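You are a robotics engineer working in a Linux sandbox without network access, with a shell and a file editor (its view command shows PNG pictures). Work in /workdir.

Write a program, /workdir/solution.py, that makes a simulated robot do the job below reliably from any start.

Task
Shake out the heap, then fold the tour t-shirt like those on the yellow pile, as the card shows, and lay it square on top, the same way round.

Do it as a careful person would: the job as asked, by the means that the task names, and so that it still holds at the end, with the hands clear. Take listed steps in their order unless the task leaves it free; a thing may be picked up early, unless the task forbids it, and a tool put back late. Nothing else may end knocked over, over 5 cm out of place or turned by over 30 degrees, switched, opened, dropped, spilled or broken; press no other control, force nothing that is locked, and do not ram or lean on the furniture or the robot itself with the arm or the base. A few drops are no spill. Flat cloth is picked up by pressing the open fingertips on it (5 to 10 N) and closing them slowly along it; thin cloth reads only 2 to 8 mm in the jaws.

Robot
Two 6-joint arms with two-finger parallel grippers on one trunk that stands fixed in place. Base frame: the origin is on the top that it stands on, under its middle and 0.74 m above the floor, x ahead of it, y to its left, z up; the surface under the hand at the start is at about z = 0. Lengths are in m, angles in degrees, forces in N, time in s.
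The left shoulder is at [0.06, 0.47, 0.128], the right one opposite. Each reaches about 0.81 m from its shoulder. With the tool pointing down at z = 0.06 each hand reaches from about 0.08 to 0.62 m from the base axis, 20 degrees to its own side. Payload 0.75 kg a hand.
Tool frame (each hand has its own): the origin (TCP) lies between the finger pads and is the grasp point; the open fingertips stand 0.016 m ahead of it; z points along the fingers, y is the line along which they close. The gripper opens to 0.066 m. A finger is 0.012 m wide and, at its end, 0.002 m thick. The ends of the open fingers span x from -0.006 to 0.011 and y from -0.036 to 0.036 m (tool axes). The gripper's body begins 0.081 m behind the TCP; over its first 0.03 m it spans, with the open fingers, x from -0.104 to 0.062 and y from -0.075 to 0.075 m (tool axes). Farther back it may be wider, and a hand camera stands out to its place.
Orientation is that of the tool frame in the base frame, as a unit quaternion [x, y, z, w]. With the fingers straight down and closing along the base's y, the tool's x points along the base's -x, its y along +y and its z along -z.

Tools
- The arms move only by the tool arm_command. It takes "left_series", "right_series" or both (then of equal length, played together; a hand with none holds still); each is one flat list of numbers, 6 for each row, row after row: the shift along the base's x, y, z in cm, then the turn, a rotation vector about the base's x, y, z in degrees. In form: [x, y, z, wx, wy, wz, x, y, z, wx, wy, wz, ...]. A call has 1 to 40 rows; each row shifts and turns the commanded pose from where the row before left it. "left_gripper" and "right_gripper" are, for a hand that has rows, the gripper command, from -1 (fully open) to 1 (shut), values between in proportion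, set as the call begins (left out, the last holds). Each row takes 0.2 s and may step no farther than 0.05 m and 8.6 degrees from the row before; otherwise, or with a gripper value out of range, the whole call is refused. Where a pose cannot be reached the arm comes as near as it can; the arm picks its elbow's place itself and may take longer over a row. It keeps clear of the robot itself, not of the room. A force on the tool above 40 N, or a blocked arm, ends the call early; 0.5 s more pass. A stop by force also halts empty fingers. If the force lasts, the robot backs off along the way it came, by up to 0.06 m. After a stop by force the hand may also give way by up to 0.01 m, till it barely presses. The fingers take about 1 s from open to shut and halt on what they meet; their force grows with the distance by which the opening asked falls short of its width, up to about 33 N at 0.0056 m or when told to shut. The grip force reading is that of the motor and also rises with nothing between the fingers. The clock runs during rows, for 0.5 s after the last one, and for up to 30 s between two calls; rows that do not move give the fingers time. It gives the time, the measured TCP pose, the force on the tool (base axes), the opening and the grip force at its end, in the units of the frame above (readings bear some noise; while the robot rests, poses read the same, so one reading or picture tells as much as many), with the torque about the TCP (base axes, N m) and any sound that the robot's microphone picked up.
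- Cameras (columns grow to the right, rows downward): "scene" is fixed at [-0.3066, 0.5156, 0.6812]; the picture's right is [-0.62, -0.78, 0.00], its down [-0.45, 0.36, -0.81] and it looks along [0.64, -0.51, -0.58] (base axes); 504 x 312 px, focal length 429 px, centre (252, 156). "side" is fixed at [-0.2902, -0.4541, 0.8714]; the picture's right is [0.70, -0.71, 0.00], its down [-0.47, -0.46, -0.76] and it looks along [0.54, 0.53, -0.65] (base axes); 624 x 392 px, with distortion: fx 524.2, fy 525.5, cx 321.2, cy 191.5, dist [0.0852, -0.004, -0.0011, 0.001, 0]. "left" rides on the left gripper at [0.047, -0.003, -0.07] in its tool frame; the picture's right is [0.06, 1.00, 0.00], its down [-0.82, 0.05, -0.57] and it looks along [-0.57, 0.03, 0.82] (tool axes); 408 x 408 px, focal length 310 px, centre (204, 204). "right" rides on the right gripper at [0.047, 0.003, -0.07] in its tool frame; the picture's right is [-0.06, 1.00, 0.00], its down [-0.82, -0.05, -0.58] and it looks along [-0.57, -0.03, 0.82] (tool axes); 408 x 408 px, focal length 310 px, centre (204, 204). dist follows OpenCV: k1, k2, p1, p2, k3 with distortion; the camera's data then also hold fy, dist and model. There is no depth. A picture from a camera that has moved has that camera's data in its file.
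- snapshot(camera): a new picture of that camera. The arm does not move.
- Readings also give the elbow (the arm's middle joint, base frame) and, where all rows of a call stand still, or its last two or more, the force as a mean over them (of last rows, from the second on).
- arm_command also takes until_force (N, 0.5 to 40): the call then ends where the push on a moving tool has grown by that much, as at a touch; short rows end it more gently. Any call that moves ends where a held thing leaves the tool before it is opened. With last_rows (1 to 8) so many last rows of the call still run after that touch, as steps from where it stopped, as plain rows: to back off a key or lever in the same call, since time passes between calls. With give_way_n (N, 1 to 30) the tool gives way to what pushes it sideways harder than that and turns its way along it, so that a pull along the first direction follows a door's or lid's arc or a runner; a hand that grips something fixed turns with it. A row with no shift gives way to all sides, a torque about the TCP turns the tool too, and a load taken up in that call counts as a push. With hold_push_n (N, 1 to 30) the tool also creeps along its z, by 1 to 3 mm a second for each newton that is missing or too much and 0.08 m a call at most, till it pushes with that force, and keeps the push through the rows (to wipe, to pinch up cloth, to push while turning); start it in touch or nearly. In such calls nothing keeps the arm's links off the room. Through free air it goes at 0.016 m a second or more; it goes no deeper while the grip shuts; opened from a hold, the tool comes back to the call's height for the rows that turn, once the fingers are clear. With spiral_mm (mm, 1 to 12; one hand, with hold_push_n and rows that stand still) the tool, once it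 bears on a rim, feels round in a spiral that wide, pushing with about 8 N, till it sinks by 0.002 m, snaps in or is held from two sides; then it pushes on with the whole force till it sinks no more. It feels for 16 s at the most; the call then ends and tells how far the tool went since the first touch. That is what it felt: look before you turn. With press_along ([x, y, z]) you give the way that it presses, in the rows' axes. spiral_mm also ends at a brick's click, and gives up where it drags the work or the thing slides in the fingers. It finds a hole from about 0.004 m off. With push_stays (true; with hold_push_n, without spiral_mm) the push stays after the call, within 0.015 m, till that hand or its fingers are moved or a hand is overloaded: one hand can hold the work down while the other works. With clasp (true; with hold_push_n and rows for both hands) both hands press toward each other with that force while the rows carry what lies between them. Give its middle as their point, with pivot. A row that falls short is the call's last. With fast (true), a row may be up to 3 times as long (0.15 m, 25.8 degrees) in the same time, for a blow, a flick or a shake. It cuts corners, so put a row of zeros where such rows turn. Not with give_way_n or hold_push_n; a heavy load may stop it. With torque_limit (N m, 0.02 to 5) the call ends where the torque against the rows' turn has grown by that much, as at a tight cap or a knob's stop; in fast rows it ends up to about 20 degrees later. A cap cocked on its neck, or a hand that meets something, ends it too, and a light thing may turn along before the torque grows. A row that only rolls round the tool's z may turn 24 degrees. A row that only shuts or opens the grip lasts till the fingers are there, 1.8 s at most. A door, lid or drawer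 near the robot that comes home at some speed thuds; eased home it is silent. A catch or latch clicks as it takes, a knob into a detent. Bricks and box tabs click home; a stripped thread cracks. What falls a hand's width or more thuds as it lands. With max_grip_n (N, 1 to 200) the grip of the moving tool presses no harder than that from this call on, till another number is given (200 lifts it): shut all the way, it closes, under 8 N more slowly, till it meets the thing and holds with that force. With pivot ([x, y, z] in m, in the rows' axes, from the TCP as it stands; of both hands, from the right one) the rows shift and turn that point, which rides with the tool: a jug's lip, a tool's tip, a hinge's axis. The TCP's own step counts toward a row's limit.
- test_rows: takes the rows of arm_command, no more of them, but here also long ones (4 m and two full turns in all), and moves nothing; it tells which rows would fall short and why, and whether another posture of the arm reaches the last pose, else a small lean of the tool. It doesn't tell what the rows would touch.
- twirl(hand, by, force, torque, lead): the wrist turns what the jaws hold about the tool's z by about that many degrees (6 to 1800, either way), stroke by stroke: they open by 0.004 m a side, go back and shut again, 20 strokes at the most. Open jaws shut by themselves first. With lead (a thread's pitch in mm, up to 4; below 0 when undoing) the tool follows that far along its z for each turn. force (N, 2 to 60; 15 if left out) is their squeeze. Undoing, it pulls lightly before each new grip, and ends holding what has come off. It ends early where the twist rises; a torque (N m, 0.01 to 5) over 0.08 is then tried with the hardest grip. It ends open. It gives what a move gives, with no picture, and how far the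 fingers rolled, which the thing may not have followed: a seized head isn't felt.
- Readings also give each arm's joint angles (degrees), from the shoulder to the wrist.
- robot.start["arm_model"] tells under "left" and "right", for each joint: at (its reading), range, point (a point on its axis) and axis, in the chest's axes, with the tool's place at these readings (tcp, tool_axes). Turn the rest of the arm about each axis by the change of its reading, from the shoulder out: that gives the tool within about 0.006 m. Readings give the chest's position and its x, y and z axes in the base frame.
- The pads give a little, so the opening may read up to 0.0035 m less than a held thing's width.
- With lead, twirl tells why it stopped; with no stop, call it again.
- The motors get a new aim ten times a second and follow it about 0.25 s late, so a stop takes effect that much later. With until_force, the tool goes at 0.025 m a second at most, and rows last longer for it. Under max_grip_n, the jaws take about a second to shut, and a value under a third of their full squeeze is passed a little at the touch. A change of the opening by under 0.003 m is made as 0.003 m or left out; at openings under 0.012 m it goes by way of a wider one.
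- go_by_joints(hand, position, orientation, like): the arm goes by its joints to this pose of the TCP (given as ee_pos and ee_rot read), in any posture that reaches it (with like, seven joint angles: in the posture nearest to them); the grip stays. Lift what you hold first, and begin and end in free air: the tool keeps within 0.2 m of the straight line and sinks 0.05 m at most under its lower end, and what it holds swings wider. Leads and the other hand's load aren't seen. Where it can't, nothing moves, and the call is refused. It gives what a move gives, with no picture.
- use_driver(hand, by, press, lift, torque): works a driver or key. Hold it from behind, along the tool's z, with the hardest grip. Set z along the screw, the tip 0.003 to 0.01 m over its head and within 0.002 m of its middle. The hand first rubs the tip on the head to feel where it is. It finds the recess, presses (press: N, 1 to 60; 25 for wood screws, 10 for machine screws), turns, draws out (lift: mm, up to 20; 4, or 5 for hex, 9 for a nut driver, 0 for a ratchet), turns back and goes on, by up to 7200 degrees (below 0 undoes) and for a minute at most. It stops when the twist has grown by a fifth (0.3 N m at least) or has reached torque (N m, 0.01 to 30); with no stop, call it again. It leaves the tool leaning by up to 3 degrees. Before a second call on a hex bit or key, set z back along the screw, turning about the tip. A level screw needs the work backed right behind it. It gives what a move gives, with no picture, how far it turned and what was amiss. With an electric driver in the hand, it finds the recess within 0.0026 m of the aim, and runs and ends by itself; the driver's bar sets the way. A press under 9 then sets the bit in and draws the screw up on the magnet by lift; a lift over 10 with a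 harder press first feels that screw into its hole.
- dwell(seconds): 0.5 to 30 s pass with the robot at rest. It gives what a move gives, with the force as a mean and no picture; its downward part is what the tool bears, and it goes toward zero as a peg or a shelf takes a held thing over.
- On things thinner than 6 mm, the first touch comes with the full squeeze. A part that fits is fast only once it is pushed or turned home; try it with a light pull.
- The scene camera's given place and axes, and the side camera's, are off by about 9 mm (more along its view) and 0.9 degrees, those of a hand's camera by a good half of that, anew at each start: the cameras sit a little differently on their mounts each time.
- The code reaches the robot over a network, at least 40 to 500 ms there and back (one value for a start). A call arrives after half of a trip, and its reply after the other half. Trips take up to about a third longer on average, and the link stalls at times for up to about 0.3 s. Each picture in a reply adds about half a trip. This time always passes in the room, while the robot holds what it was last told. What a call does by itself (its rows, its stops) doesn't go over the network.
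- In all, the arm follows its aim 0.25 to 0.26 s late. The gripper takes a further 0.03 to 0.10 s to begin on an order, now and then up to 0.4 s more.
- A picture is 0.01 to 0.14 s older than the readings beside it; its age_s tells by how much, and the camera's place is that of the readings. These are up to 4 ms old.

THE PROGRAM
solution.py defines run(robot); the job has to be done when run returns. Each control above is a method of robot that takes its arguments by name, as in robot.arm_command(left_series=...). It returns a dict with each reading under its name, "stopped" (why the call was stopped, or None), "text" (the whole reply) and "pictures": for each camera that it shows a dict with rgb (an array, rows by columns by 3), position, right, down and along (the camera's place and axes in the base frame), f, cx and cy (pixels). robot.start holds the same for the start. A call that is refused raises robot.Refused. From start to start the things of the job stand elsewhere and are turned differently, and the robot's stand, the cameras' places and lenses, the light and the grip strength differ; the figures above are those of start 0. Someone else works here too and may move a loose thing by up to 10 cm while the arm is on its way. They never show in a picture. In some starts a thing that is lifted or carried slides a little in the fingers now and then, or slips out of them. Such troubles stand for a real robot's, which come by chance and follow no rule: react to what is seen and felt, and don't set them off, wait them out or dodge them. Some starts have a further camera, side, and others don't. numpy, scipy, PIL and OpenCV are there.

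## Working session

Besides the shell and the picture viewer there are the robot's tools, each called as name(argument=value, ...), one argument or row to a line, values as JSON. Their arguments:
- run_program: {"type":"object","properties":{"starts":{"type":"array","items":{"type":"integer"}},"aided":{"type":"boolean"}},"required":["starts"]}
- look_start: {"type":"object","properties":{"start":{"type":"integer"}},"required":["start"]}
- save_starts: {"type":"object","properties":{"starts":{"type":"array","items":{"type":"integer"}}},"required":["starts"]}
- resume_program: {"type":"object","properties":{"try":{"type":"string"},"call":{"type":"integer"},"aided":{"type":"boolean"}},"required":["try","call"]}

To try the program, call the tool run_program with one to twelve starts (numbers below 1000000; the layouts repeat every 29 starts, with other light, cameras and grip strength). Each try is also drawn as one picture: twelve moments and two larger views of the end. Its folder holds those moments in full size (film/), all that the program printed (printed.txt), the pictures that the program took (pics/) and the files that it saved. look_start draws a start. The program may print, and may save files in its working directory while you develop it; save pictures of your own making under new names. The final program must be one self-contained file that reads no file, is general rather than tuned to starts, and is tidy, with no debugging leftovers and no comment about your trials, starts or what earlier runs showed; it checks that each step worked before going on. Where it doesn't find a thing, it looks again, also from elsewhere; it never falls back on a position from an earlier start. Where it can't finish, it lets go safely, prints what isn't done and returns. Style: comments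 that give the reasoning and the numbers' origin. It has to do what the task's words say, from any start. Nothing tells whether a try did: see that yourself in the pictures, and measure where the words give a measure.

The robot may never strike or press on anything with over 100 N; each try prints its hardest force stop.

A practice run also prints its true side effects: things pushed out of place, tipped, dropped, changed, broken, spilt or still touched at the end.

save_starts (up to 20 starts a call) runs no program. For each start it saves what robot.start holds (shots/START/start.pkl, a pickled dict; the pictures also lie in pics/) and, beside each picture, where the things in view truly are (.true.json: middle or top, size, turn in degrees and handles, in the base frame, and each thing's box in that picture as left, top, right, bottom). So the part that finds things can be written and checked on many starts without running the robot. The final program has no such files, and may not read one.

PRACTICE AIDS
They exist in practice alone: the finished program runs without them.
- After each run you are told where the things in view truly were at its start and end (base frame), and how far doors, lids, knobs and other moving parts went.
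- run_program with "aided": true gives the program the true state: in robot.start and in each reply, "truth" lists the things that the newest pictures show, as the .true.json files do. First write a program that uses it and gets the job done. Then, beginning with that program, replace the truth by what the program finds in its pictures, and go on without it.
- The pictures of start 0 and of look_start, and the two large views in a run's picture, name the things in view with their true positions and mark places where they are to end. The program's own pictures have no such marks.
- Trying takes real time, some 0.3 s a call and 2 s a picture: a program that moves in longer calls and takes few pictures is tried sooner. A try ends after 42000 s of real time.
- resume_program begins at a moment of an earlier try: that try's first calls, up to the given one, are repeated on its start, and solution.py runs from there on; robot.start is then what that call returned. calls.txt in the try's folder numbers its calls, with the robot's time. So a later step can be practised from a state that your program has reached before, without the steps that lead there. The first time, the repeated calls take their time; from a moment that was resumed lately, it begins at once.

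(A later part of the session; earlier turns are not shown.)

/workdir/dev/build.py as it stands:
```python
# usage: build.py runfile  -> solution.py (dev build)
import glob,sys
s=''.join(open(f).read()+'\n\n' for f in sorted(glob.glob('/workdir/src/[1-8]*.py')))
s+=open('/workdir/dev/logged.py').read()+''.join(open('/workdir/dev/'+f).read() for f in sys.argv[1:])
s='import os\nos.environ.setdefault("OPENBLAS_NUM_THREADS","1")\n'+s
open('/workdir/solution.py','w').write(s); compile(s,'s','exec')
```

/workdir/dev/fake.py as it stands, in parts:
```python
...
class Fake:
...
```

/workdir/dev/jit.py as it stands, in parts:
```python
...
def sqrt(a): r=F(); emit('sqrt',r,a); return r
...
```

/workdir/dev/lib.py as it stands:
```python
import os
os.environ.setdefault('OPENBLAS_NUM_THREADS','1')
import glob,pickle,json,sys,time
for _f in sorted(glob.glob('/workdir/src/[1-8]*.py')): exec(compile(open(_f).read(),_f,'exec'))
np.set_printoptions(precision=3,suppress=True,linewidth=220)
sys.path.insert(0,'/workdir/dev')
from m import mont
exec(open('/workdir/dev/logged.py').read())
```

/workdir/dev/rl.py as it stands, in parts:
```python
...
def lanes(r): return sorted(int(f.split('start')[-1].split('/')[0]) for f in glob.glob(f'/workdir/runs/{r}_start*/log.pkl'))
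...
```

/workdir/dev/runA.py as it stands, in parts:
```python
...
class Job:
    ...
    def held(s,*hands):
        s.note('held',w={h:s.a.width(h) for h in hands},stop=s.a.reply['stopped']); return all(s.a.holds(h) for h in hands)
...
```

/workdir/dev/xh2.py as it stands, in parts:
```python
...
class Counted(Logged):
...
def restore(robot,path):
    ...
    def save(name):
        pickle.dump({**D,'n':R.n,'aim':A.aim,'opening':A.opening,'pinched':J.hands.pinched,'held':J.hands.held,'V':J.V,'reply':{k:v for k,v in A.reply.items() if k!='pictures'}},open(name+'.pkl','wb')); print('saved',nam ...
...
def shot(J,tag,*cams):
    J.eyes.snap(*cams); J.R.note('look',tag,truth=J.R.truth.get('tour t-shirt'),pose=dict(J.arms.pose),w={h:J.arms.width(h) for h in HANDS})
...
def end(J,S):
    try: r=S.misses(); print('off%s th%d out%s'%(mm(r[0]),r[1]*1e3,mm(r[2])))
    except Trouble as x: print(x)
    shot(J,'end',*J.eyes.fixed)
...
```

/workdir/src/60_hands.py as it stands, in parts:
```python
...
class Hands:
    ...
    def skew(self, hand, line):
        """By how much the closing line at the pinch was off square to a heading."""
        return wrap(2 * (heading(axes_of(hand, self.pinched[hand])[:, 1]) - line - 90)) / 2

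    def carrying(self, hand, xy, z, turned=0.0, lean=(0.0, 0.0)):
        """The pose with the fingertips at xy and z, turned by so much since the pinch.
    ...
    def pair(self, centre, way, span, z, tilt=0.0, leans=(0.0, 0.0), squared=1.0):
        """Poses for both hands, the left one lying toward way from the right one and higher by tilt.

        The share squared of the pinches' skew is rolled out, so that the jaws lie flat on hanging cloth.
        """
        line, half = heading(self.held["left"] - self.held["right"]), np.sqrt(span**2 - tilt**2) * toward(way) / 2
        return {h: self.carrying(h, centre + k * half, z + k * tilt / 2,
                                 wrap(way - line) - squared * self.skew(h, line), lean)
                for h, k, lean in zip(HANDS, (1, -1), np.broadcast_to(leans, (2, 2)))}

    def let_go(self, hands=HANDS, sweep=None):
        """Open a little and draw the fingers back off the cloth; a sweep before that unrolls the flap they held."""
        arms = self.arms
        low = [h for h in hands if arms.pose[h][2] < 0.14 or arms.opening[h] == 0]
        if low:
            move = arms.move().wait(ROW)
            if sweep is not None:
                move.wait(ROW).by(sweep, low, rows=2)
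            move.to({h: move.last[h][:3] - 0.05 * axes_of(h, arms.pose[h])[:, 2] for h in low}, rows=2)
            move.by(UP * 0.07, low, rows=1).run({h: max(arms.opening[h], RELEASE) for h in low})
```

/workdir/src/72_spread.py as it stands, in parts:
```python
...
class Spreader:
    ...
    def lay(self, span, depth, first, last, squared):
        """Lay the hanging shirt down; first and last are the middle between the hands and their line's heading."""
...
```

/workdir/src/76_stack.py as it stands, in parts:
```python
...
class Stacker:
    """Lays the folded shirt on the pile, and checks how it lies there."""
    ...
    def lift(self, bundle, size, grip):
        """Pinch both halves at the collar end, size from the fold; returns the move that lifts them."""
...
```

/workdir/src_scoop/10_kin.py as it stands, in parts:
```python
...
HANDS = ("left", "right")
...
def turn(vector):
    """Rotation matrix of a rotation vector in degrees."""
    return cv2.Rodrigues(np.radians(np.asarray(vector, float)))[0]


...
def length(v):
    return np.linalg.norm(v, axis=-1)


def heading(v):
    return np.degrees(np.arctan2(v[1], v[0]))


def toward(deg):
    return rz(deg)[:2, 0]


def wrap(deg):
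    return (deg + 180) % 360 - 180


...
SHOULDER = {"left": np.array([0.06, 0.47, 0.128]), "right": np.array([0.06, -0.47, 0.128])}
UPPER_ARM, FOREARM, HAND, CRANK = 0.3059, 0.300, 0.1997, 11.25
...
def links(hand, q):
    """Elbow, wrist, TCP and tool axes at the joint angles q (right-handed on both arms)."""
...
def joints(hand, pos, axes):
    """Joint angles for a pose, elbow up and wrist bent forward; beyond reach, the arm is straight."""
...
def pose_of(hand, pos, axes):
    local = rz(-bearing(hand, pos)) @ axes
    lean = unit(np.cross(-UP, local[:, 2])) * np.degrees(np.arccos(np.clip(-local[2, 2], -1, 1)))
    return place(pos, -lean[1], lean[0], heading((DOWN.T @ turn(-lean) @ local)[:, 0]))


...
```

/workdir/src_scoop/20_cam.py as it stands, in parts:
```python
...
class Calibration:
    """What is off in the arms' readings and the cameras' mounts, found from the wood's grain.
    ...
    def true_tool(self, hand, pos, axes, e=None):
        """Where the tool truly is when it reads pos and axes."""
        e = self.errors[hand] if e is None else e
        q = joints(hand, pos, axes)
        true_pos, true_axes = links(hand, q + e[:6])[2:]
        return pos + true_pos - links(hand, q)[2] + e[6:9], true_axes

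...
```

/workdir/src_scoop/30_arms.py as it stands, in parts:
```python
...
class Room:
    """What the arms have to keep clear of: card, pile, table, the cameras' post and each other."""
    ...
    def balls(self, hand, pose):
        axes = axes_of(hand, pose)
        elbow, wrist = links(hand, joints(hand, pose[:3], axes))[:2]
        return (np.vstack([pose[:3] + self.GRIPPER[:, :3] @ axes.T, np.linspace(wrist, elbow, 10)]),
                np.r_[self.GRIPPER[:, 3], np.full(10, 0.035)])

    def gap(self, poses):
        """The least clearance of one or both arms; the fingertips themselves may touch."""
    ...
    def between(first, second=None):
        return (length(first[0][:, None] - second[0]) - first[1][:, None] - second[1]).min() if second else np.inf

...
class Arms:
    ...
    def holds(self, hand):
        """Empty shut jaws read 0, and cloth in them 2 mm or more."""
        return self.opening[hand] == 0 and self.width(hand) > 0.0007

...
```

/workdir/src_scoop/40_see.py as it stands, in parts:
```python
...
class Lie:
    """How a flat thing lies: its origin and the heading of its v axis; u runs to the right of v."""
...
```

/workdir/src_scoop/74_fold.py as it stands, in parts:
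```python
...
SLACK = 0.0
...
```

resume_program(
  try="014_start21",
  call=111,
  aided=true,
)

```text
start 21: the program ran to its end; ended at 210 s after 13 calls; force stops 1, the hardest at 46 N; side effects: tour tee is still touched; picture: runs/018_start21/film.png
truly, at the start (base frame, m): tour t-shirt middle [0.177, 0.139, 0.035], its own corners (two of the hem, then the upper outer ends) [[0.152, 0.199, 0.001], [0.199, 0.148, 0.001], [0.165, 0.033, 0.002], [0.137, 0.115, 0.001]], the middle of its top edge [0.156, 0.124, 0.078], 17% lying open; orange patch plug middle [0.328, -0.539, 0.007], turned 11.0 degrees; orange patch plug middle [0.292, -0.539, 0.007], turned 172.0 degrees; red patch plug middle [0.253, -0.539, 0.007], turned 8.0 degrees; red patch plug middle [0.217, -0.539, 0.007], turned 155.0 degrees; orange patch lead middle [0.31, -0.65, 0.003]; red patch lead middle [0.235, -0.65, 0.003]; folded tour t-shirt middle [0.128, -0.231, 0.031], turned -80.0 degrees; folded tour t-shirt middle [0.124, -0.238, 0.01], turned -82.0 degrees; folding card middle [0.625, -0.137, 0.133], turned -88.0 degrees
truly, at the end (base frame, m): tour t-shirt middle [0.262, -0.002, 0.029], its own corners (two of the hem, then the upper outer ends) [[0.296, 0.036, 0.072], [0.229, 0.068, 0.074], [0.304, 0.023, 0.041], [0.228, 0.045, 0.033]], the middle of its top edge [0.297, 0.053, 0.076], 18% lying open; folded tour t-shirt middle [0.128, -0.231, 0.031], turned -80.0 degrees; folding card middle [0.625, -0.137, 0.133], turned -88.0 degrees; folded tour t-shirt middle [0.124, -0.238, 0.01], turned -82.0 degrees
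l w56.2 out z3.9 v-15 in z10.3 v-71 F[1, 0, 14] r w55.9 out z4.9 v-17 in z11.8 v-69 F[0, 1, 8] 
l w39.6 out z3.9 v-25 in z10.4 v-64 F[1, -2, 12] r w39.3 out z5.0 v-27 in z11.6 v-64 F[-1, -6, 8] 
l w23.5 out z4.1 v-34 in z10.5 v-57 F[3, 0, 13] r w23.9 out z5.2 v-34 in z11.6 v-56 F[-1, -6, 8] 
l w8.2 out z5.4 v-46 in z8.3 v-54 F[4, -3, 13] r w7.5 out z7.4 v-43 in z10.0 v-49 F[-1, -8, 9] 
{'left': array([  0.374,   0.097,   0.016,   7.748, -21.865, 130.752]), 'right': array([  0.241,   0.091,   0.016,   5.344, -35.127,  45.297])}
saved held 123 t208
^^^^^^^
  File "solution.py", line 1822, in experiment
    J.save('held'); S.hanging=lambda:(shot(J,'hang',*J.eyes.fixed),J.save('hang')); S.lay(m,E,E-g); end(J,S); J.save('laid')
                                                                                    ~~~~~^^^^^^^^^
  File "solution.py", line 1664, in lay
    self.hands.check(*HANDS)
    ~~~~~~~~~~~~~~~~^^^^^^^^
  File "solution.py", line 1113, in check
    raise Trouble(self.arms.reply["stopped"] or "the cloth has slipped out")
<run_path>.Trouble: stopped in row 7 (left hand): the force on the tool passed its limit at 46 N (the readings are from after the stop) (hand on the other arm); the commanded pose is now the measured one
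```

```bash
cd /workdir/dev; python3 xv.py 018; cat > /tmp/p1.py <<'EOF'
import sys; sys.path.insert(0,'/workdir/dev')
from r5 import *
np.set_printoptions(precision=3,suppress=True,linewidth=200)
for r in ('018','017'):
    G=L(21,r); D=pickle.load(open('/workdir/runs/%s_start21/%s.pkl'%(r,'held' if r=='018' else 'laid0'),'rb')); C=Calibration(D['errors']); C.errors=D['errors']; R=Room()
    moves=[e for e in G if e[0]=='arm_command']; k=max(range(len(moves[:7])),key=lambda i:len(moves[i][3]['left_series'])*(i>0)); e=moves[k]; prev=moves[k-1][4]
    cur={h:(np.array(prev[h+'_ee_pos']),Rotation.from_quat(prev[h+'_ee_rot']).as_matrix()) for h in HANDS}; print(r,k,e[3].get('fast'))
    for i in range(len(e[3]['left_series'])//6):
        for h in HANDS:
            w=np.array(e[3][h+'_series'][6*i:6*i+6]); cur[h]=(cur[h][0]+w[:3]/100,turn(w[3:])@cur[h][1])
        P={h:pose_of(h,*C.true_tool(h,*cur[h])) for h in HANDS}; print(i+1,P['left'],P['right'],'gap %.3f'%R.between(*(R.balls(h,P[h]) for h in HANDS)),[joints(h,*cur[h])[3:].round() for h in HANDS])
    rep=e[4]; P={h:pose_of(h,*C.true_tool(h,np.array(rep[h+'_ee_pos']),Rotation.from_quat(rep[h+'_ee_rot']).as_matrix())) for h in HANDS}; print('end',P,R.between(*(R.balls(h,P[h]) for h in HANDS)))
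EOF
python3 /tmp/p1.py
```

```text
018 4 True
1 [  0.371   0.08    0.04   -2.324 -11.598 129.329] [  0.251   0.081   0.042   5.119 -32.705  50.916] gap 0.009 [array([-13.,  72., 139.]), array([-31.,  82.,  66.])]
2 [  0.371   0.071   0.057 -12.911   2.242 128.632] [  0.253   0.075   0.059   3.423 -27.438  57.157] gap 0.011 [array([  1.,  92., 129.]), array([-25.,  85.,  68.])]
3 [  0.371   0.062   0.073 -18.572  13.279 127.968] [  0.256   0.068   0.075   1.659 -17.847  63.385] gap 0.000 [array([ 11., 107., 126.]), array([-16.,  87.,  70.])]
4 [  0.372   0.041   0.099 -10.872  12.862 126.796] [  0.256   0.049   0.1    -2.07  -22.158  62.464] gap 0.003 [array([ 11., 103., 125.]), array([-19.,  94.,  69.])]
5 [  0.373   0.034   0.111   0.017  -1.769 126.319] [ 0.258  0.035  0.113  9.353 -8.118 62.053] gap -0.034 [array([ -3.,  86., 128.]), array([-7., 72., 67.])]
6 [  0.372   0.025   0.124  11.184 -16.404 125.725] [ 0.257  0.022  0.126 20.258  6.49  61.975] gap 0.005 [array([-19.,  72., 137.]), array([11., 55., 55.])]
7 [  0.373   0.005   0.149  10.537 -21.179 124.443] [ 0.257  0.001  0.151 13.021  7.593 61.009] gap 0.006 [array([-23.,  81., 135.]), array([11., 69., 55.])]
8 [  0.373  -0.009   0.184  17.855 -19.142 123.737] [ 0.258 -0.014  0.187 12.843  4.177 60.204] gap 0.004 [array([-22.,  76., 134.]), array([ 7., 74., 57.])]
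9 [  0.372  -0.023   0.219  25.116 -17.957 123.028] [ 0.258 -0.03   0.223 13.315  0.253 59.404] gap 0.006 [array([-22.,  72., 133.]), array([ 3., 78., 59.])]
10 [  0.371  -0.037   0.254  32.577 -15.768 122.325] [ 0.258 -0.045  0.259 13.095 -3.011 58.593] gap 0.007 [array([-20.,  67., 131.]), array([-1., 84., 60.])]
11 [  0.37   -0.051   0.29   39.827 -13.098 121.622] [ 0.259 -0.061  0.294 12.322 -6.065 57.772] gap 0.008 [array([-18.,  63., 130.]), array([-4., 92., 59.])]
12 [  0.34   -0.069   0.291  41.853 -11.83  102.278] [ 0.252 -0.099  0.296 11.996 -5.496 39.109] gap 0.008 [array([-17.,  59., 110.]), array([-4., 90., 41.])]
13 [ 0.31  -0.087  0.292 42.951 -8.522 82.909] [ 0.246 -0.137  0.298  9.336 -4.059 20.414] gap 0.007 [array([-13.,  58.,  89.]), array([-2., 92., 22.])]
14 [ 0.28  -0.105  0.294 44.369 -6.095 63.516] [ 0.239 -0.175  0.299  7.649 -2.843  1.726] gap 0.019 [array([-9., 56., 69.]), array([-1., 93.,  3.])]
15 [ 0.25  -0.123  0.295 47.012 -3.099 44.113] [  0.232  -0.213   0.301   6.002  -0.147 -16.94 ] gap 0.019 [array([-5., 52., 47.]), array([  2.,  95., -17.])]
16 [ 0.22  -0.141  0.297 47.49  -1.097 24.694] [  0.226  -0.251   0.303   3.909   0.257 -35.65 ] gap 0.017 [array([-2., 53., 26.]), array([  3.,  98., -36.])]
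17 [ 0.189 -0.159  0.298 47.86   1.23   5.293] [  0.219  -0.289   0.304   1.455   1.013 -54.358] gap 0.031 [array([ 1., 54.,  6.]), array([  3., 102., -55.])]
18 [ 0.147 -0.165  0.293 49.201 -7.291  1.275] [  0.176  -0.295   0.3     4.326   9.11  -41.543] gap 0.045 [array([-12.,  51.,   8.]), array([ 12., 101., -49.])]
19 [  0.105  -0.172   0.288  50.527 -15.825  -2.733] [  0.133  -0.301   0.295   7.047  17.206 -28.666] gap 0.055 [array([-25.,  49.,  11.]), array([ 21., 102., -45.])]
20 [  0.062  -0.179   0.283  51.841 -24.372  -6.731] [  0.09   -0.307   0.29    9.692  25.283 -15.606] gap 0.053 [array([-38.,  48.,  14.]), array([ 30., 105., -42.])]
21 [  0.02   -0.185   0.278  53.149 -32.931 -10.722] [ 0.048 -0.313  0.285 12.423 33.286 -2.209] gap 0.038 [array([-50.,  50.,  17.]), array([ 37., 109., -37.])]
22 [ -0.022  -0.192   0.273  54.454 -41.497 -14.708] [ 0.005 -0.319  0.28  15.376 41.18  11.512] gap 0.011 [array([-62.,  52.,  18.]), array([ 43., 111., -29.])]
end {'left': array([  0.331,   0.009,   0.08 ,  -1.   ,  -6.884, 121.002]), 'right': array([ 0.206,  0.058,  0.097, 11.929, -4.22 , 54.539])} -0.002389995479779989
017 5 True
1 [  0.379   0.105   0.039  16.154 -16.506 125.624] [  0.253   0.099   0.04   26.706 -26.264  33.869] gap 0.018 [array([-26.,  45., 150.]), array([-37.,  49.,  64.])]
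2 [  0.379   0.109   0.056  14.98  -15.967 125.919] [  0.251   0.1     0.057  27.949 -11.696  47.742] gap 0.011 [array([-24.,  49., 147.]), array([-17.,  43.,  63.])]
3 [  0.379   0.112   0.074   7.781 -12.856 126.183] [ 0.249  0.102  0.073 25.209 -2.463 61.443] gap 0.006 [array([-16.,  60., 139.]), array([-1., 48., 64.])]
4 [  0.382   0.092   0.105   8.456 -14.127 124.86 ] [ 0.251  0.082  0.105 23.9   -1.173 60.57 ] gap 0.006 [array([-17.,  66., 137.]), array([ 1., 52., 61.])]
5 [  0.384   0.071   0.137   9.132 -15.397 123.534] [ 0.253  0.062  0.137 22.592  0.118 59.7  ] gap 0.006 [array([-18.,  73., 134.]), array([ 3., 57., 59.])]
6 [  0.386   0.051   0.168   9.807 -16.666 122.206] [ 0.255  0.042  0.168 21.285  1.409 58.831] gap 0.005 [array([-19.,  80., 131.]), array([ 4., 63., 57.])]
7 [  0.386   0.034   0.206  17.167 -13.968 121.328] [ 0.256  0.023  0.206 20.494  0.278 57.877] gap 0.013 [array([-17.,  76., 129.]), array([ 3., 69., 57.])]
8 [  0.386   0.018   0.243  24.528 -11.276 120.45 ] [ 0.258  0.005  0.244 19.701 -0.851 56.923] gap 0.020 [array([-14.,  73., 127.]), array([ 1., 76., 57.])]
9 [  0.386   0.002   0.28   31.892  -8.592 119.571] [ 0.259 -0.013  0.282 18.906 -1.979 55.971] gap 0.016 [array([-12.,  70., 125.]), array([ 0., 84., 56.])]
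10 [  0.387  -0.015   0.317  39.258  -5.915 118.693] [ 0.261 -0.031  0.32  18.108 -3.105 55.022] gap 0.014 [array([ -8.,  66., 123.]), array([-1., 92., 55.])]
11 [ 0.354 -0.038  0.318 41.337 -4.802 99.51 ] [ 0.252 -0.073  0.321 15.623 -2.511 37.191] gap 0.013 [array([ -7.,  63., 103.]), array([-0., 92., 38.])]
12 [ 0.322 -0.061  0.318 43.33  -3.631 80.302] [ 0.243 -0.115  0.321 13.017 -1.812 19.389] gap 0.019 [array([-6., 60., 83.]), array([ 0., 93., 20.])]
13 [ 0.29  -0.084  0.318 45.225 -2.434 61.077] [ 0.234 -0.156  0.322 10.265 -1.049  1.627] gap 0.012 [array([-4., 57., 64.]), array([ 1., 95.,  2.])]
14 [ 0.257 -0.107  0.319 47.021 -1.248 41.845] [  0.225  -0.198   0.323   7.359  -0.265 -16.085] gap 0.006 [array([-3., 55., 44.]), array([  2.,  98., -16.])]
15 [ 0.225 -0.131  0.319 48.729 -0.109 22.621] [  0.216  -0.24    0.324   4.303   0.494 -33.738] gap 0.011 [array([-1., 54., 24.]), array([  3., 102., -34.])]
16 [ 0.193 -0.154  0.319 50.368  0.952  3.415] [  0.207  -0.282   0.324   1.117   1.191 -51.327] gap 0.030 [array([ 0., 53.,  4.]), array([  4., 106., -52.])]
17 [ 0.152 -0.16   0.314 51.221 -7.679 -0.448] [  0.165  -0.287   0.319   4.079   9.446 -38.526] gap 0.045 [array([-12.,  51.,   6.]), array([ 13., 104., -45.])]
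18 [  0.111  -0.167   0.309  52.064 -16.317  -4.304] [  0.124  -0.293   0.314   7.019  17.636 -25.73 ] gap 0.054 [array([-25.,  49.,   9.]), array([ 22., 105., -41.])]
19 [  0.07   -0.173   0.304  52.9   -24.966  -8.151] [  0.083  -0.299   0.309   9.875  25.8   -13.037] gap 0.051 [array([-38.,  50.,  12.]), array([ 31., 108., -37.])]
20 [  0.029  -0.18    0.299  53.734 -33.625 -11.99 ] [ 0.041 -0.305  0.305 12.541 33.996 -0.539] gap 0.035 [array([-50.,  51.,  14.]), array([ 39., 111., -32.])]
21 [ -0.012  -0.186   0.294  54.567 -42.291 -15.822] [-0.    -0.311  0.3   14.951 42.261 11.777] gap 0.011 [array([-61.,  54.,  15.]), array([ 45., 112., -24.])]
end {'left': array([ -0.009,  -0.185,   0.271,  54.097, -42.107, -16.509]), 'right': array([ 0.01 , -0.314,  0.297, 12.759, 42.503, 10.2  ])} 0.016484075289805843
```

View /workdir/runs/018_start21/film.png

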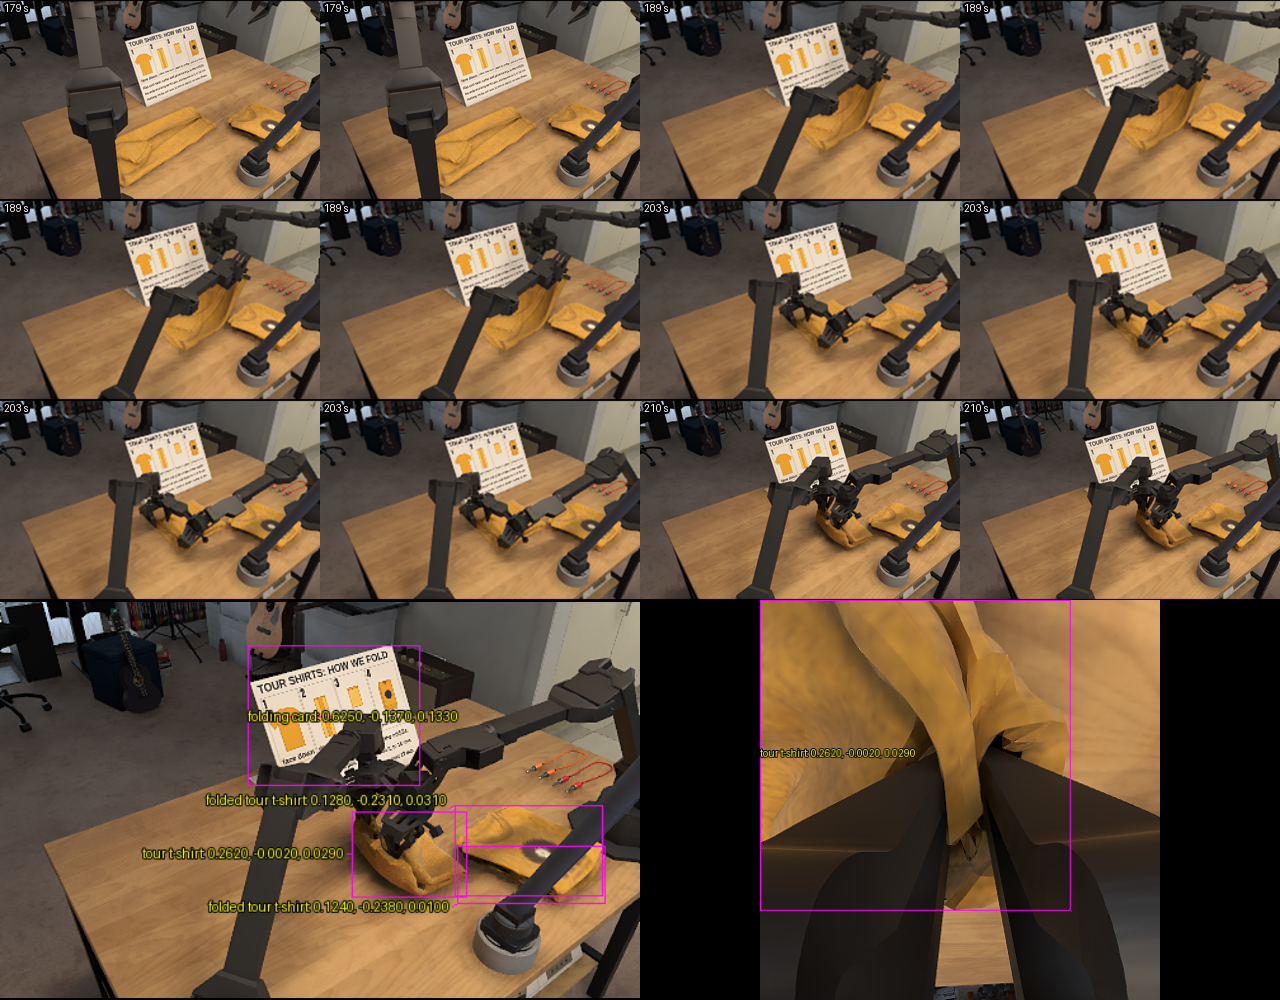

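```bash
cd /workdir; python3 - <<'EOF'
p='src/60_hands.py'; s=open(p).read()
old=s[s.index('        line, half = heading(self.held["left"]'):s.index('    def let_go(')]
new='''        room, line = self.arms.room, heading(self.held["left"] - self.held["right"])
        half = np.sqrt(span**2 - tilt**2) * toward(way) / 2
        # The grippers are wider than a folded shirt, so close together they have to lean apart.
        for apart in range(0, 40, 2):
            poses = {h: self.carrying(h, centre + k * half, z + k * tilt / 2, wrap(way - line) - squared * self.skew(h, line),
                                      lean - k * apart * toward(way))
                     for h, k, lean in zip(HANDS, (1, -1), np.broadcast_to(leans, (2, 2)))}
            if room.between(*(room.balls(h, p) for h, p in poses.items())) > 1.5 * room.MARGIN:
                break
        return poses

'''
s=s.replace(old,new); open(p,'w').write(s)
EOF
cd dev; cat > /tmp/p2.py <<'EOF'
import sys; sys.path.insert(0,'/workdir/dev')
from ex import *
import lib
exec(open('xh2.py').read(),vars(lib)); os.chdir('/tmp/x'); np.set_printoptions(precision=3,suppress=True,linewidth=200)
F=Fake(21,0,aided=False,flat=((.27,-.05),90,1)); F.start={k:v for k,v in F.start.items() if k!='left_ee_pos'}
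J=lib.restore(F,'/workdir/runs/018_start21/held.pkl'); A=J.arms
def play(paths,op):
    for i in range(len(paths['left'])):
        P={h:paths[h][i] for h in HANDS}; M={h:(paths[h][i]+paths[h][max(i-1,0)])/2 for h in HANDS}; print(i,P['left'],P['right'],'%.3f %.3f %.3f'%(A.room.gap(P),A.room.between(*(A.room.balls(h,P[h]) for h in HANDS)),A.room.gap(M)))
    A.pose=P
A.play=play; J.hands.pinch=lambda s:0; S=Stacker(J)
class B: lie=Lie(*J.V['b'])
E=J.V['size']-.002; S.lay(S.lift(B,E,.07),E,E-.07)
EOF
python3 /tmp/p2.py; cat ex.py
```

```text
0 [  0.374   0.097   0.016   7.748 -21.862 130.752] [  0.241   0.091   0.016   5.349 -35.127  45.297] 0.025 0.025 0.025
1 [  0.376   0.085   0.04   -3.31  -20.543 129.824] [  0.242   0.08    0.04    6.922 -28.787  54.577] 0.024 0.024 0.024
2 [  0.379   0.073   0.065 -14.367 -19.225 128.895] [  0.242   0.069   0.065   8.496 -22.446  63.857] 0.025 0.025 0.024
3 [  0.379   0.053   0.09   -8.649 -20.652 127.607] [  0.243   0.048   0.09    9.343 -23.542  63.031] 0.023 0.023 0.024
4 [  0.379   0.034   0.115  -2.931 -22.08  126.32 ] [  0.243   0.028   0.115  10.189 -24.638  62.205] 0.023 0.023 0.023
5 [  0.379   0.014   0.14    2.788 -23.507 125.032] [  0.243   0.007   0.14   11.035 -25.734  61.379] 0.025 0.025 0.024
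6 [  0.378  -0.      0.175  11.108 -21.105 124.232] [  0.244  -0.009   0.176  10.05  -22.886  60.603] 0.013 0.013 0.018
7 [  0.377  -0.014   0.211  19.79  -19.152 123.433] [  0.245  -0.025   0.212   9.733 -20.207  59.827] 0.012 0.012 0.011
8 [  0.375  -0.029   0.246  27.75  -16.299 122.633] [  0.246  -0.04    0.248   8.079 -17.19   59.051] 0.016 0.016 0.013
9 [  0.374  -0.043   0.282  36.07  -13.897 121.834] [  0.248  -0.056   0.285   7.093 -14.342  58.275] 0.023 0.023 0.022
10 [  0.344  -0.061   0.283  37.892 -11.581 102.538] [  0.242  -0.094   0.286   5.911 -11.952  39.776] 0.011 0.011 0.017
11 [ 0.313 -0.079  0.285 42.17  -9.775 83.241] [ 0.236 -0.133  0.288  6.751 -8.23  21.277] 0.011 0.011 0.011
12 [ 0.282 -0.097  0.286 44.572 -5.113 63.945] [ 0.23  -0.171  0.29   3.946 -3.591  2.777] 0.012 0.012 0.011
13 [ 0.252 -0.114  0.288 47.28  -3.161 44.649] [  0.224  -0.209   0.292   2.708  -0.839 -15.722] 0.012 0.012 0.011
14 [ 0.222 -0.133  0.289 47.215 -2.178 25.352] [  0.217  -0.247   0.294   1.753  -0.998 -34.221] 0.012 0.012 0.010
15 [ 0.192 -0.151  0.291 47.     0.     6.056] [  0.211  -0.285   0.296   0.     -0.    -52.72 ] 0.028 0.028 0.018
16 [ 0.149 -0.157  0.286 48.    -8.22   2.096] [  0.168  -0.291   0.291   4.272   8.081 -39.701] 0.044 0.044 0.036
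17 [  0.107  -0.164   0.281  49.    -16.439  -1.864] [  0.126  -0.298   0.286   8.545  16.163 -26.683] 0.057 0.057 0.051
18 [  0.064  -0.171   0.276  49.999 -24.659  -5.824] [  0.083  -0.304   0.281  12.817  24.244 -13.664] 0.059 0.059 0.059
19 [  0.022  -0.177   0.271  50.999 -32.878  -9.784] [ 0.04  -0.311  0.276 17.089 32.325 -0.645] 0.046 0.046 0.054
20 [ -0.021  -0.184   0.266  51.999 -41.098 -13.744] [-0.003 -0.317  0.271 21.362 40.406 12.373] 0.020 0.020 0.034
0 [ -0.021  -0.184   0.266  51.999 -41.098 -13.744] [-0.003 -0.317  0.271 21.362 40.406 12.373] 0.020 0.020 0.020
1 [ -0.021  -0.184   0.241  48.347 -40.004 -13.744] [-0.003 -0.318  0.245 25.17  39.185 12.373] 0.021 0.021 0.021
2 [ -0.021  -0.185   0.216  44.694 -38.911 -13.744] [-0.002 -0.319  0.218 28.979 37.963 12.373] 0.022 0.022 0.022
3 [  0.003  -0.182   0.201  41.309 -39.86  -11.729] [ 0.022 -0.316  0.203 23.353 41.661  4.289] 0.019 0.019 0.020
4 [  0.027  -0.179   0.186  37.824 -40.367  -9.679] [ 0.046 -0.313  0.187 18.945 44.611 -4.202] 0.020 0.020 0.019
5 [  0.051  -0.176   0.17   35.311 -40.977  -7.597] [  0.07   -0.31    0.171  14.09   47.185 -12.746] 0.022 0.022 0.021
6 [  0.075  -0.173   0.154  32.785 -41.954  -5.489] [  0.094  -0.307   0.154   7.19   48.716 -20.976] 0.020 0.020 0.021
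7 [  0.099  -0.169   0.137  30.2   -42.692  -3.361] [  0.118  -0.304   0.138   2.502  50.027 -28.6  ] 0.022 0.022 0.021
8 [  0.123  -0.166   0.12   28.584 -43.642  -1.217] [  0.142  -0.3     0.12   -3.48   49.969 -35.448] 0.022 0.022 0.022
9 [  0.147  -0.162   0.101  27.928 -44.576   0.937] [  0.166  -0.296   0.102 -10.318  48.151 -41.467] 0.019 0.019 0.021
10 [  0.171  -0.159   0.08   26.235 -45.332   3.094] [  0.19   -0.293   0.081 -14.658  47.012 -46.69 ] 0.019 0.019 0.019
0 [  0.171  -0.159   0.08   26.235 -45.332   3.094] [  0.19   -0.293   0.081 -14.658  47.012 -46.69 ] 0.019 0.019 0.019
1 [  0.171  -0.159   0.08   26.235 -45.332   3.094] [  0.19   -0.293   0.081 -14.658  47.012 -46.69 ] 0.019 0.019 0.019
2 [  0.186  -0.146   0.096  26.235 -45.332   3.094] [  0.208  -0.299   0.097 -14.658  47.012 -46.69 ] 0.045 0.047 0.033
3 [  0.201  -0.133   0.111  26.235 -45.332   3.094] [  0.226  -0.305   0.114 -14.658  47.012 -46.69 ] 0.065 0.074 0.055
4 [  0.201  -0.133   0.181  26.235 -45.332   3.094] [  0.226  -0.305   0.184 -14.658  47.012 -46.69 ] 0.074 0.074 0.074
"""Experiment helpers on the stand-in."""
from fake import *
from cloth import quick
import traceback,multiprocessing as mp
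Calibration.fit=lambda s,P:(0,0)
def flatness(c):
    """rms and max miss of the sheet from its best rigid flat place; face (+1 print up)"""
    x=c.x.astype(float); best=None
    for up in (1,-1):
        u=c.uv*[up,1]; w=np.ones(c.N)
        for _ in range(8):
            mu,mx=np.average(u,0,w),np.average(x[:,:2],0,w); H=((u-mu)*w[:,None]).T@(x[:,:2]-mx); a=np.degrees(np.arctan2(H[0,1]-H[1,0],H[0,0]+H[1,1]))
            L=Lie(mx-rz(a)[:2,:2]@mu,a+90); d=length(L.place(u)-x[:,:2]); w=1/(1+(d/.01)**2)
        if best is None or w.sum()>best[0]: best=(w.sum(),(d>.015).mean(),d.max(),up,L)
    return best[1:]
def shot(F,txt,size=230):
    im=quick(F.c,centre=(.27,.15,0),sc=size*1.35,size=size); cv2.putText(im,txt,(2,12),0,.42,(255,255,255),1); return im
def fastjob(F,cls=None):
    """A job with the table known without a survey."""
    J=(cls or Job)(F); J.eyes.wood={k:np.log((122*F.cast[k][1]+6)/(80*F.cast[k][2]+6)) for k in F.cast}
    p=Pile.__new__(Pile); p.lie=Lie(F.pile[0],F.pile[1]+90); p.width,p.length,p.height=.205,.23,.04; p.label=at(p.lie.place((0,-.032)),.04)
    T=Top.__new__(Top); T.yellow=np.zeros(MAP_SHAPE,bool); x,y=GRID[...,0],GRID[...,1]; q=(GRID-F.card[0])@rz(F.card[1])[:2,:2]
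    T.seen=(x>-.08)&(x<.72)&(y<.55)&(length(GRID)>.047)&(length(GRID-[.06,.47])>.1)&~((abs(q[...,0])<.21)&(q[...,1]>-.0965))
    J.table=Table(p,T); J.arms.room=J.table.room; return J
def pool(fn,args,cols,size=230,out='a'):
    def show(r): mont([i for o in r for i in o],'/workdir/view/%s.jpg'%out,cols,size)
    with mp.Pool(2,maxtasksperchild=4) as p: r=p.map(fn,args,1)
    show(r); return r
import copy
def freeze(F,J):
    c=F.c; memo={id(c):c,id(F.st):F.st,id(F.woodtex):F.woodtex,id(J.table):J.table,id(J.arms.room):J.arms.room,id(F.start):F.start}
    return copy.deepcopy((F,J),memo),c.x.copy(),c.V.np.copy(),c.BOX.np.copy(),c.PR.np.copy()
def thaw(S):
    (F,J),x,v,b,p=S; (F,J),*_=freeze(F,J); F.c.x[:]=x; F.c.V.np[:]=v; F.c.BOX.np[:]=b; F.c.PR.np[:]=p; F.c.nb=0; return F,J
def params(F,rng):
    F.c.PR.np[:5]=9.81*rng.uniform(.012,.018)**3,rng.uniform(.35,.7),rng.uniform(.35,.8),np.exp(rng.uniform(np.log(.4),np.log(5))),rng.uniform(.015,.06)
OUT={'H':-45,'S':13}
def key(lie,kind,side,inset):
    uv=(HEM if kind=='H' else SLEEVE)-toward(OUT[kind])*inset; d=toward(OUT[kind])*[side,1]
    return lie.place(uv*[side,1]),heading(lie.axes@d)
def es(fn,x0,sig,gens,pop,reps,tag):
    """fn((x,seed)) -> cost"""
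    rng=np.random.default_rng(1); x=np.array(x0,float); s=np.array(sig,float); s0=s.copy()
    with mp.Pool(2) as p:
        for g in range(gens):
            Z=rng.normal(size=(pop//2,len(x))); Z=np.vstack([Z,-Z,0*Z[:1]]); X=x+Z*s
            C=np.reshape(p.map(fn,[(y,g*reps+r) for y in X for r in range(reps)],reps),(len(X),reps)).mean(1); k=np.argsort(C)[:pop//3]; w=np.log(len(k)+.5)-np.log(np.arange(1,len(k)+1)); w/=w.sum()
            x=x+(w@Z[k])*s; s=np.maximum(s*np.sqrt(.8+.2*(w@Z[k]**2)),.25*s0)
            print(g,'mean %.3f med %.3f best %.3f'%(C[-1],np.median(C),C.min()),x.round(3).tolist(),flush=True)
```

```bash
cd /workdir/dev; cp ../runs/018_start21/held.pkl ../st/h18.pkl; cat > xe.py <<'EOF'
STATE='/workdir/st/h18.pkl'; SLACK=.015
def experiment(J):
    class B: lie=Lie(*J.V['b'])
    E=J.V['size']-.002; S=Stacker(J); A=J.arms; g=.070; J.hands.pinch=lambda s:0
    m=S.lift(B,E,g); lg=J.hands.let_go
    def lg2(*a,**k):
        if A.holds('left'): shot(J,'jaw lay',*HANDS); shot(J,'lift','scene','side'); J.save('down')
        lg(*a,**k)
    J.hands.let_go=lg2
    S.hanging=lambda:(shot(J,'hang',*J.eyes.fixed),J.save('hang')); S.lay(m,E,E-g); end(J,S); J.save('laid')
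EOF
python3 build.py xh2.py xe.py
```

```text
(no output)
```

View /workdir/view/a.jpg

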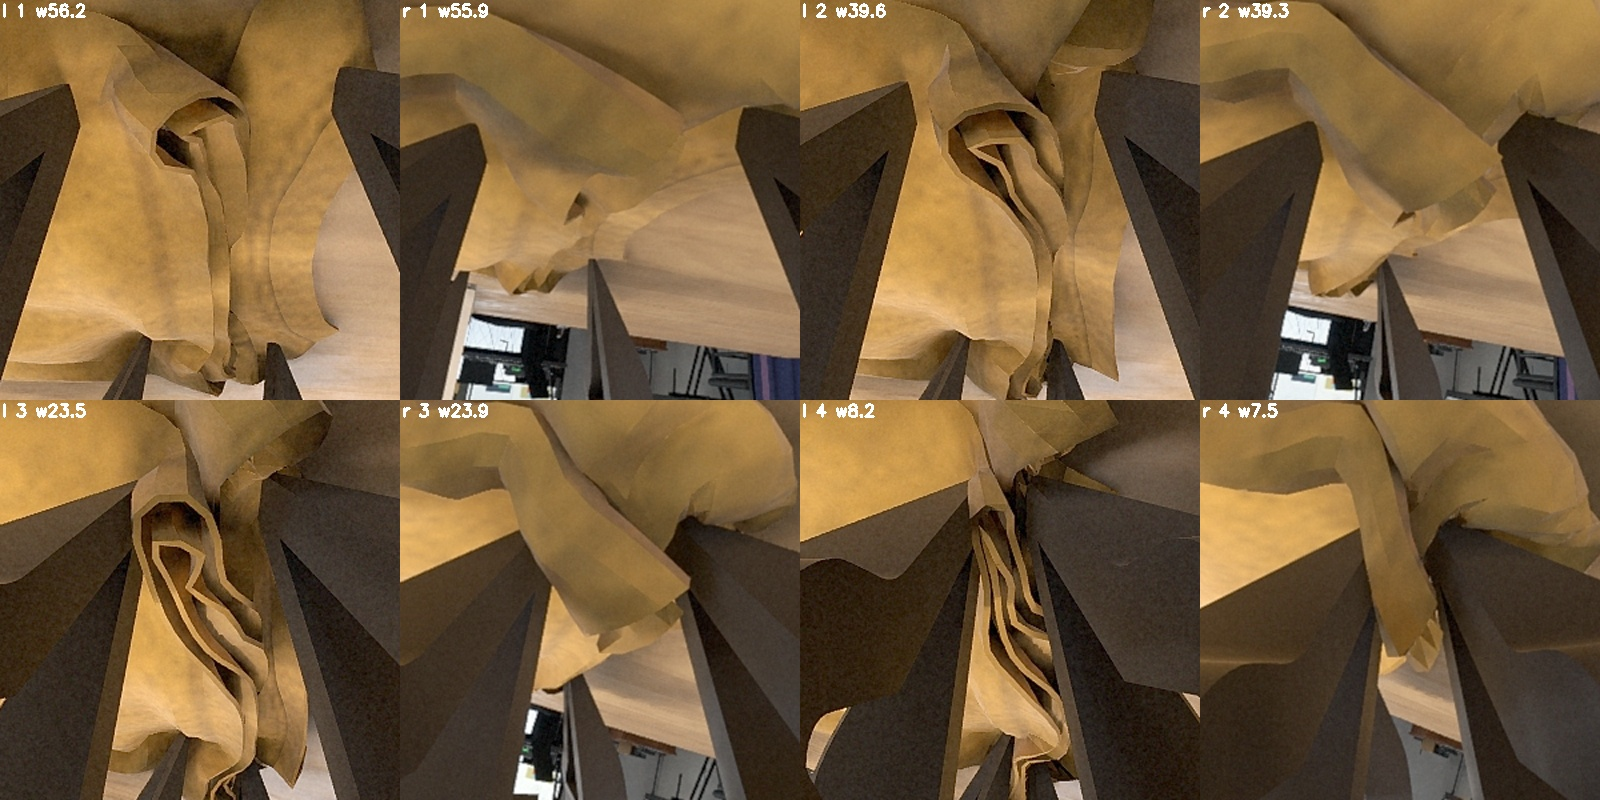

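resume_program(
  try="018_start21",
  call=123,
  aided=true,
)

```text
start 21: the program ran to its end; ended at 228 s after 15 calls; force stops 0; side effects: tour tee is still touched; picture: runs/019_start21/film.png
truly, at the start (base frame, m): tour t-shirt middle [0.177, 0.139, 0.035], its own corners (two of the hem, then the upper outer ends) [[0.152, 0.199, 0.001], [0.199, 0.148, 0.001], [0.165, 0.033, 0.002], [0.137, 0.115, 0.001]], the middle of its top edge [0.156, 0.124, 0.078], 17% lying open; orange patch plug middle [0.328, -0.539, 0.007], turned 11.0 degrees; orange patch plug middle [0.292, -0.539, 0.007], turned 172.0 degrees; red patch plug middle [0.253, -0.539, 0.007], turned 8.0 degrees; red patch plug middle [0.217, -0.539, 0.007], turned 155.0 degrees; orange patch lead middle [0.31, -0.65, 0.003]; red patch lead middle [0.235, -0.65, 0.003]; folded tour t-shirt middle [0.128, -0.231, 0.031], turned -80.0 degrees; folded tour t-shirt middle [0.124, -0.238, 0.01], turned -82.0 degrees; folding card middle [0.625, -0.137, 0.133], turned -88.0 degrees
truly, at the end (base frame, m): tour t-shirt middle [0.095, -0.249, 0.054], its own corners (two of the hem, then the upper outer ends) [[0.19, -0.21, 0.054], [0.187, -0.278, 0.052], [0.119, -0.202, 0.055], [0.122, -0.278, 0.058]], the middle of its top edge [0.201, -0.214, 0.055], 26% lying open; folded tour t-shirt middle [0.129, -0.231, 0.031], turned -80.0 degrees; folded tour t-shirt middle [0.124, -0.238, 0.01], turned -82.0 degrees
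saved hang 126 t213
saved down 131 t216
off[2, -17] th34 out[3, 19, 16, -6]
saved laid 138 t227
```

```bash
cd /workdir/dev; python3 xv.py 019
```

```text
corners [[87, 91, 10], [-110, 62, 5], [-81, -131, -3], [115, -124, 25]] hem [[-15, 69, 13], [52, 57, 11]] neck [[-10, 80, 14]] top 40
```

View /workdir/view/a.jpg

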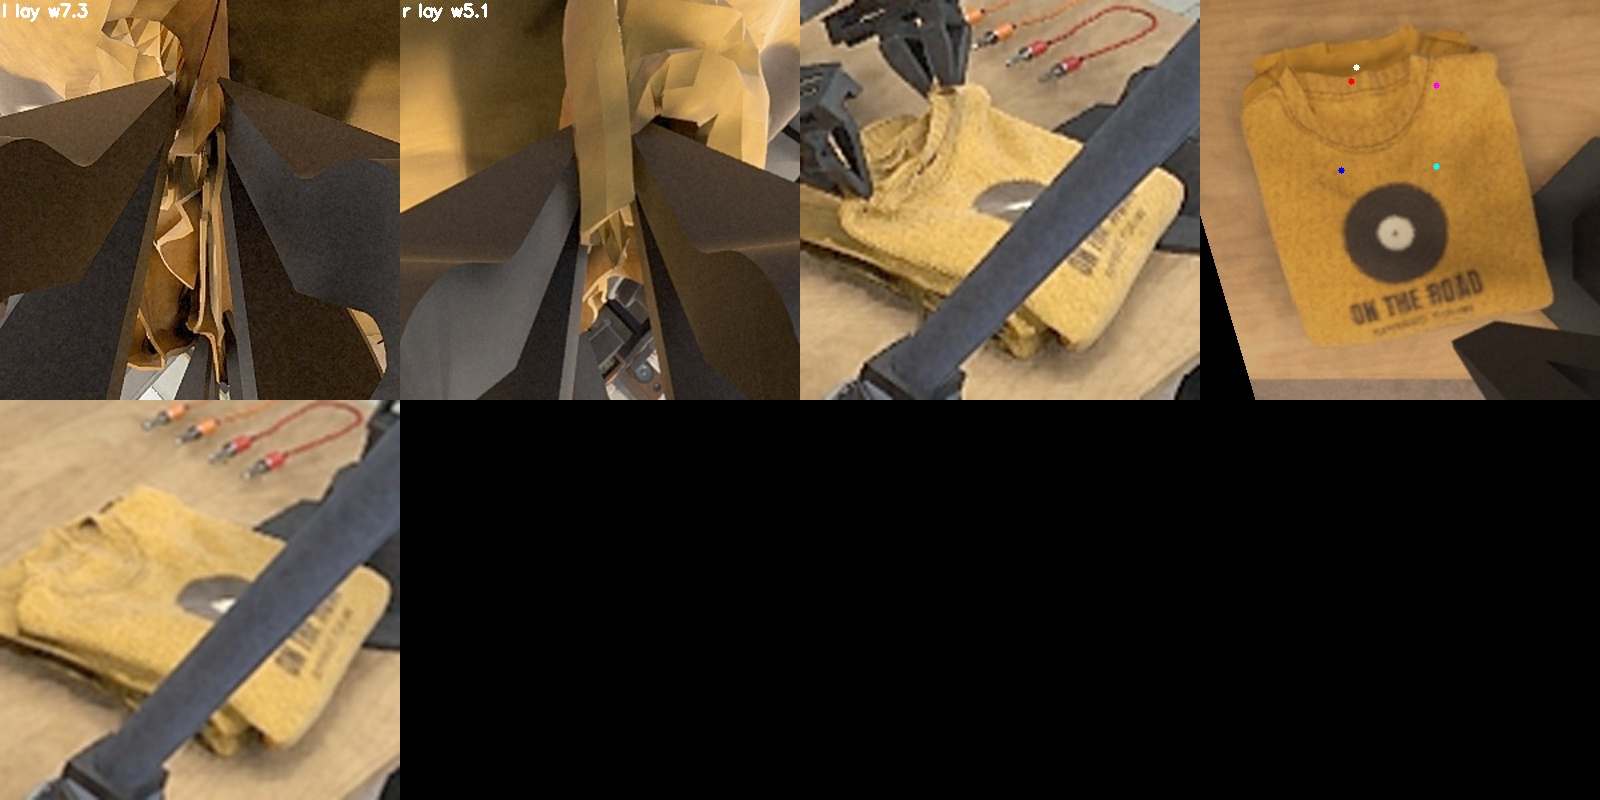

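```bash
cd /workdir/dev
cat > sag.py <<'EOF'
from r5 import *
np.set_printoptions(precision=3,suppress=True,linewidth=200)
for name in('hang','down'):
    D=pickle.load(open('/workdir/runs/019_start21/%s.pkl'%name,'rb')); r=D['reply']
    for h in HANDS: print(name,h,D['aim'][h][0],np.array(r[h+'_ee_pos'])-D['aim'][h][0],joints(h,*D['aim'][h]).round(1),(joints(h,np.array(r[h+'_ee_pos']),Rotation.from_quat(r[h+'_ee_rot']).as_matrix())-joints(h,*D['aim'][h])).round(1),r[h+'_force'])
X=[]
for n in lanes('011'):
    aim=None
    for e in L(n,'011'):
        if e[0] not in('start','arm_command','go_by_joints'): continue
        r=e[4]; M={h:(np.array(r[h+'_ee_pos']),Rotation.from_quat(r[h+'_ee_rot']).as_matrix()) for h in HANDS}
        if e[0]=='start' or r.get('stopped'): aim=dict(M); continue
        if e[0]=='go_by_joints': aim[e[3]['hand']]=(np.array(e[3]['position']),Rotation.from_quat(e[3]['orientation']).as_matrix()); continue
        for h in HANDS:
            if h+'_series' not in e[3]: continue
            Q=[joints(h,*aim[h])]
            for w in np.reshape(e[3][h+'_series'],(-1,6)): aim[h]=(aim[h][0]+w[:3]/100,turn(w[3:])@aim[h][1]); Q.append(joints(h,*aim[h]))
            Q=np.array(Q); q=Q[-1]; el,wr,tcp,ax=links(h,q); rad=lambda p:length(p[:2]-SHOULDER[h][:2])
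            if 'out of reach' in r['text'] or tcp[2]<.04: continue
            X.append(np.r_[n,h=='left',q,joints(h,*M[h])-q,q-Q[max(len(Q)-4,0)],M[h][0]-aim[h][0],rad(el)*np.sign(q[1]+CRANK),rad(wr),rad(tcp),tcp[2]])
X=np.array(X); np.save('/tmp/sag.npy',X); print(len(X))
for j in(1,2,4):
    t=(X[:,24]+X[:,25])/2 if j==1 else (X[:,24]+X[:,25])/2-X[:,23] if j==2 else X[:,25]-X[:,24]
    A=np.c_[np.ones(len(X)),t,np.tanh(X[:,14+j]/2),X[:,14+j]]; c=np.linalg.lstsq(A,X[:,8+j],rcond=None)[0]; print(j,c,np.std(X[:,8+j]),np.std(X[:,8+j]-A@c))
for lo in np.arange(.1,.8,.1):
    k=(X[:,25]>lo)&(X[:,25]<lo+.1)
    if k.any(): print('%.1f'%lo,k.sum(),np.percentile(X[k,22],[5,50,95])*1e3)
EOF
python3 sag.py
```

```text
hang left [-0.017 -0.187  0.268] [ 0.001  0.    -0.015] [-84.5  36.4  51.6 -60.   53.9  18.4] [-0.1 -0.1  2.4  0.2 -1.3  0.5] [-0.3, 6.6, -1.7]
hang right [-0.004 -0.312  0.275] [ 0.004 -0.001  0.003] [ 59.  -38.8 126.7  45.7 107.5 -32. ] [-2.4 -1.1 -0.2  0.1  0.6 -0.5] [1.7, 1.8, 0.9]
down left [ 0.175 -0.162  0.08 ] [-0.007  0.002 -0.008] [-66.   54.4  46.1 -54.5  69.2  32.4] [-0.6 -0.8  3.2 -0.5 -1.7  0.6] [-4.3, 5.6, 1.3]
down right [ 0.196 -0.288  0.081] [-0.003 -0.002  0.006] [ 24.1   5.1 129.2  34.   84.9 -89.9] [-0.8 -0.8  0.6  0.7  1.3 -0.1] [-3.5, 0.9, -0.4]
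1025
1 [ 1.506 -0.694 -0.991  0.041] 1.5839644058708497 1.499526259457516
2 [  3.346 -16.255  -1.097   0.063] 3.0633706598323376 3.005445888080535
4 [ 0.658 14.051  0.027 -0.009] 2.1651600225665204 1.953588702892666
0.1 3 [ 4.114  8.636 56.55 ]
0.2 287 [-6.657  1.5    6.409]
0.3 284 [-10.873  -3.299   4.864]
0.4 322 [-15.331  -5.382   0.294]
0.5 72 [-25.433 -19.7    -7.76 ]
0.6 50 [-28.232 -22.587  14.23 ]
0.7 7 [-20.081 -15.455  -5.622]
```

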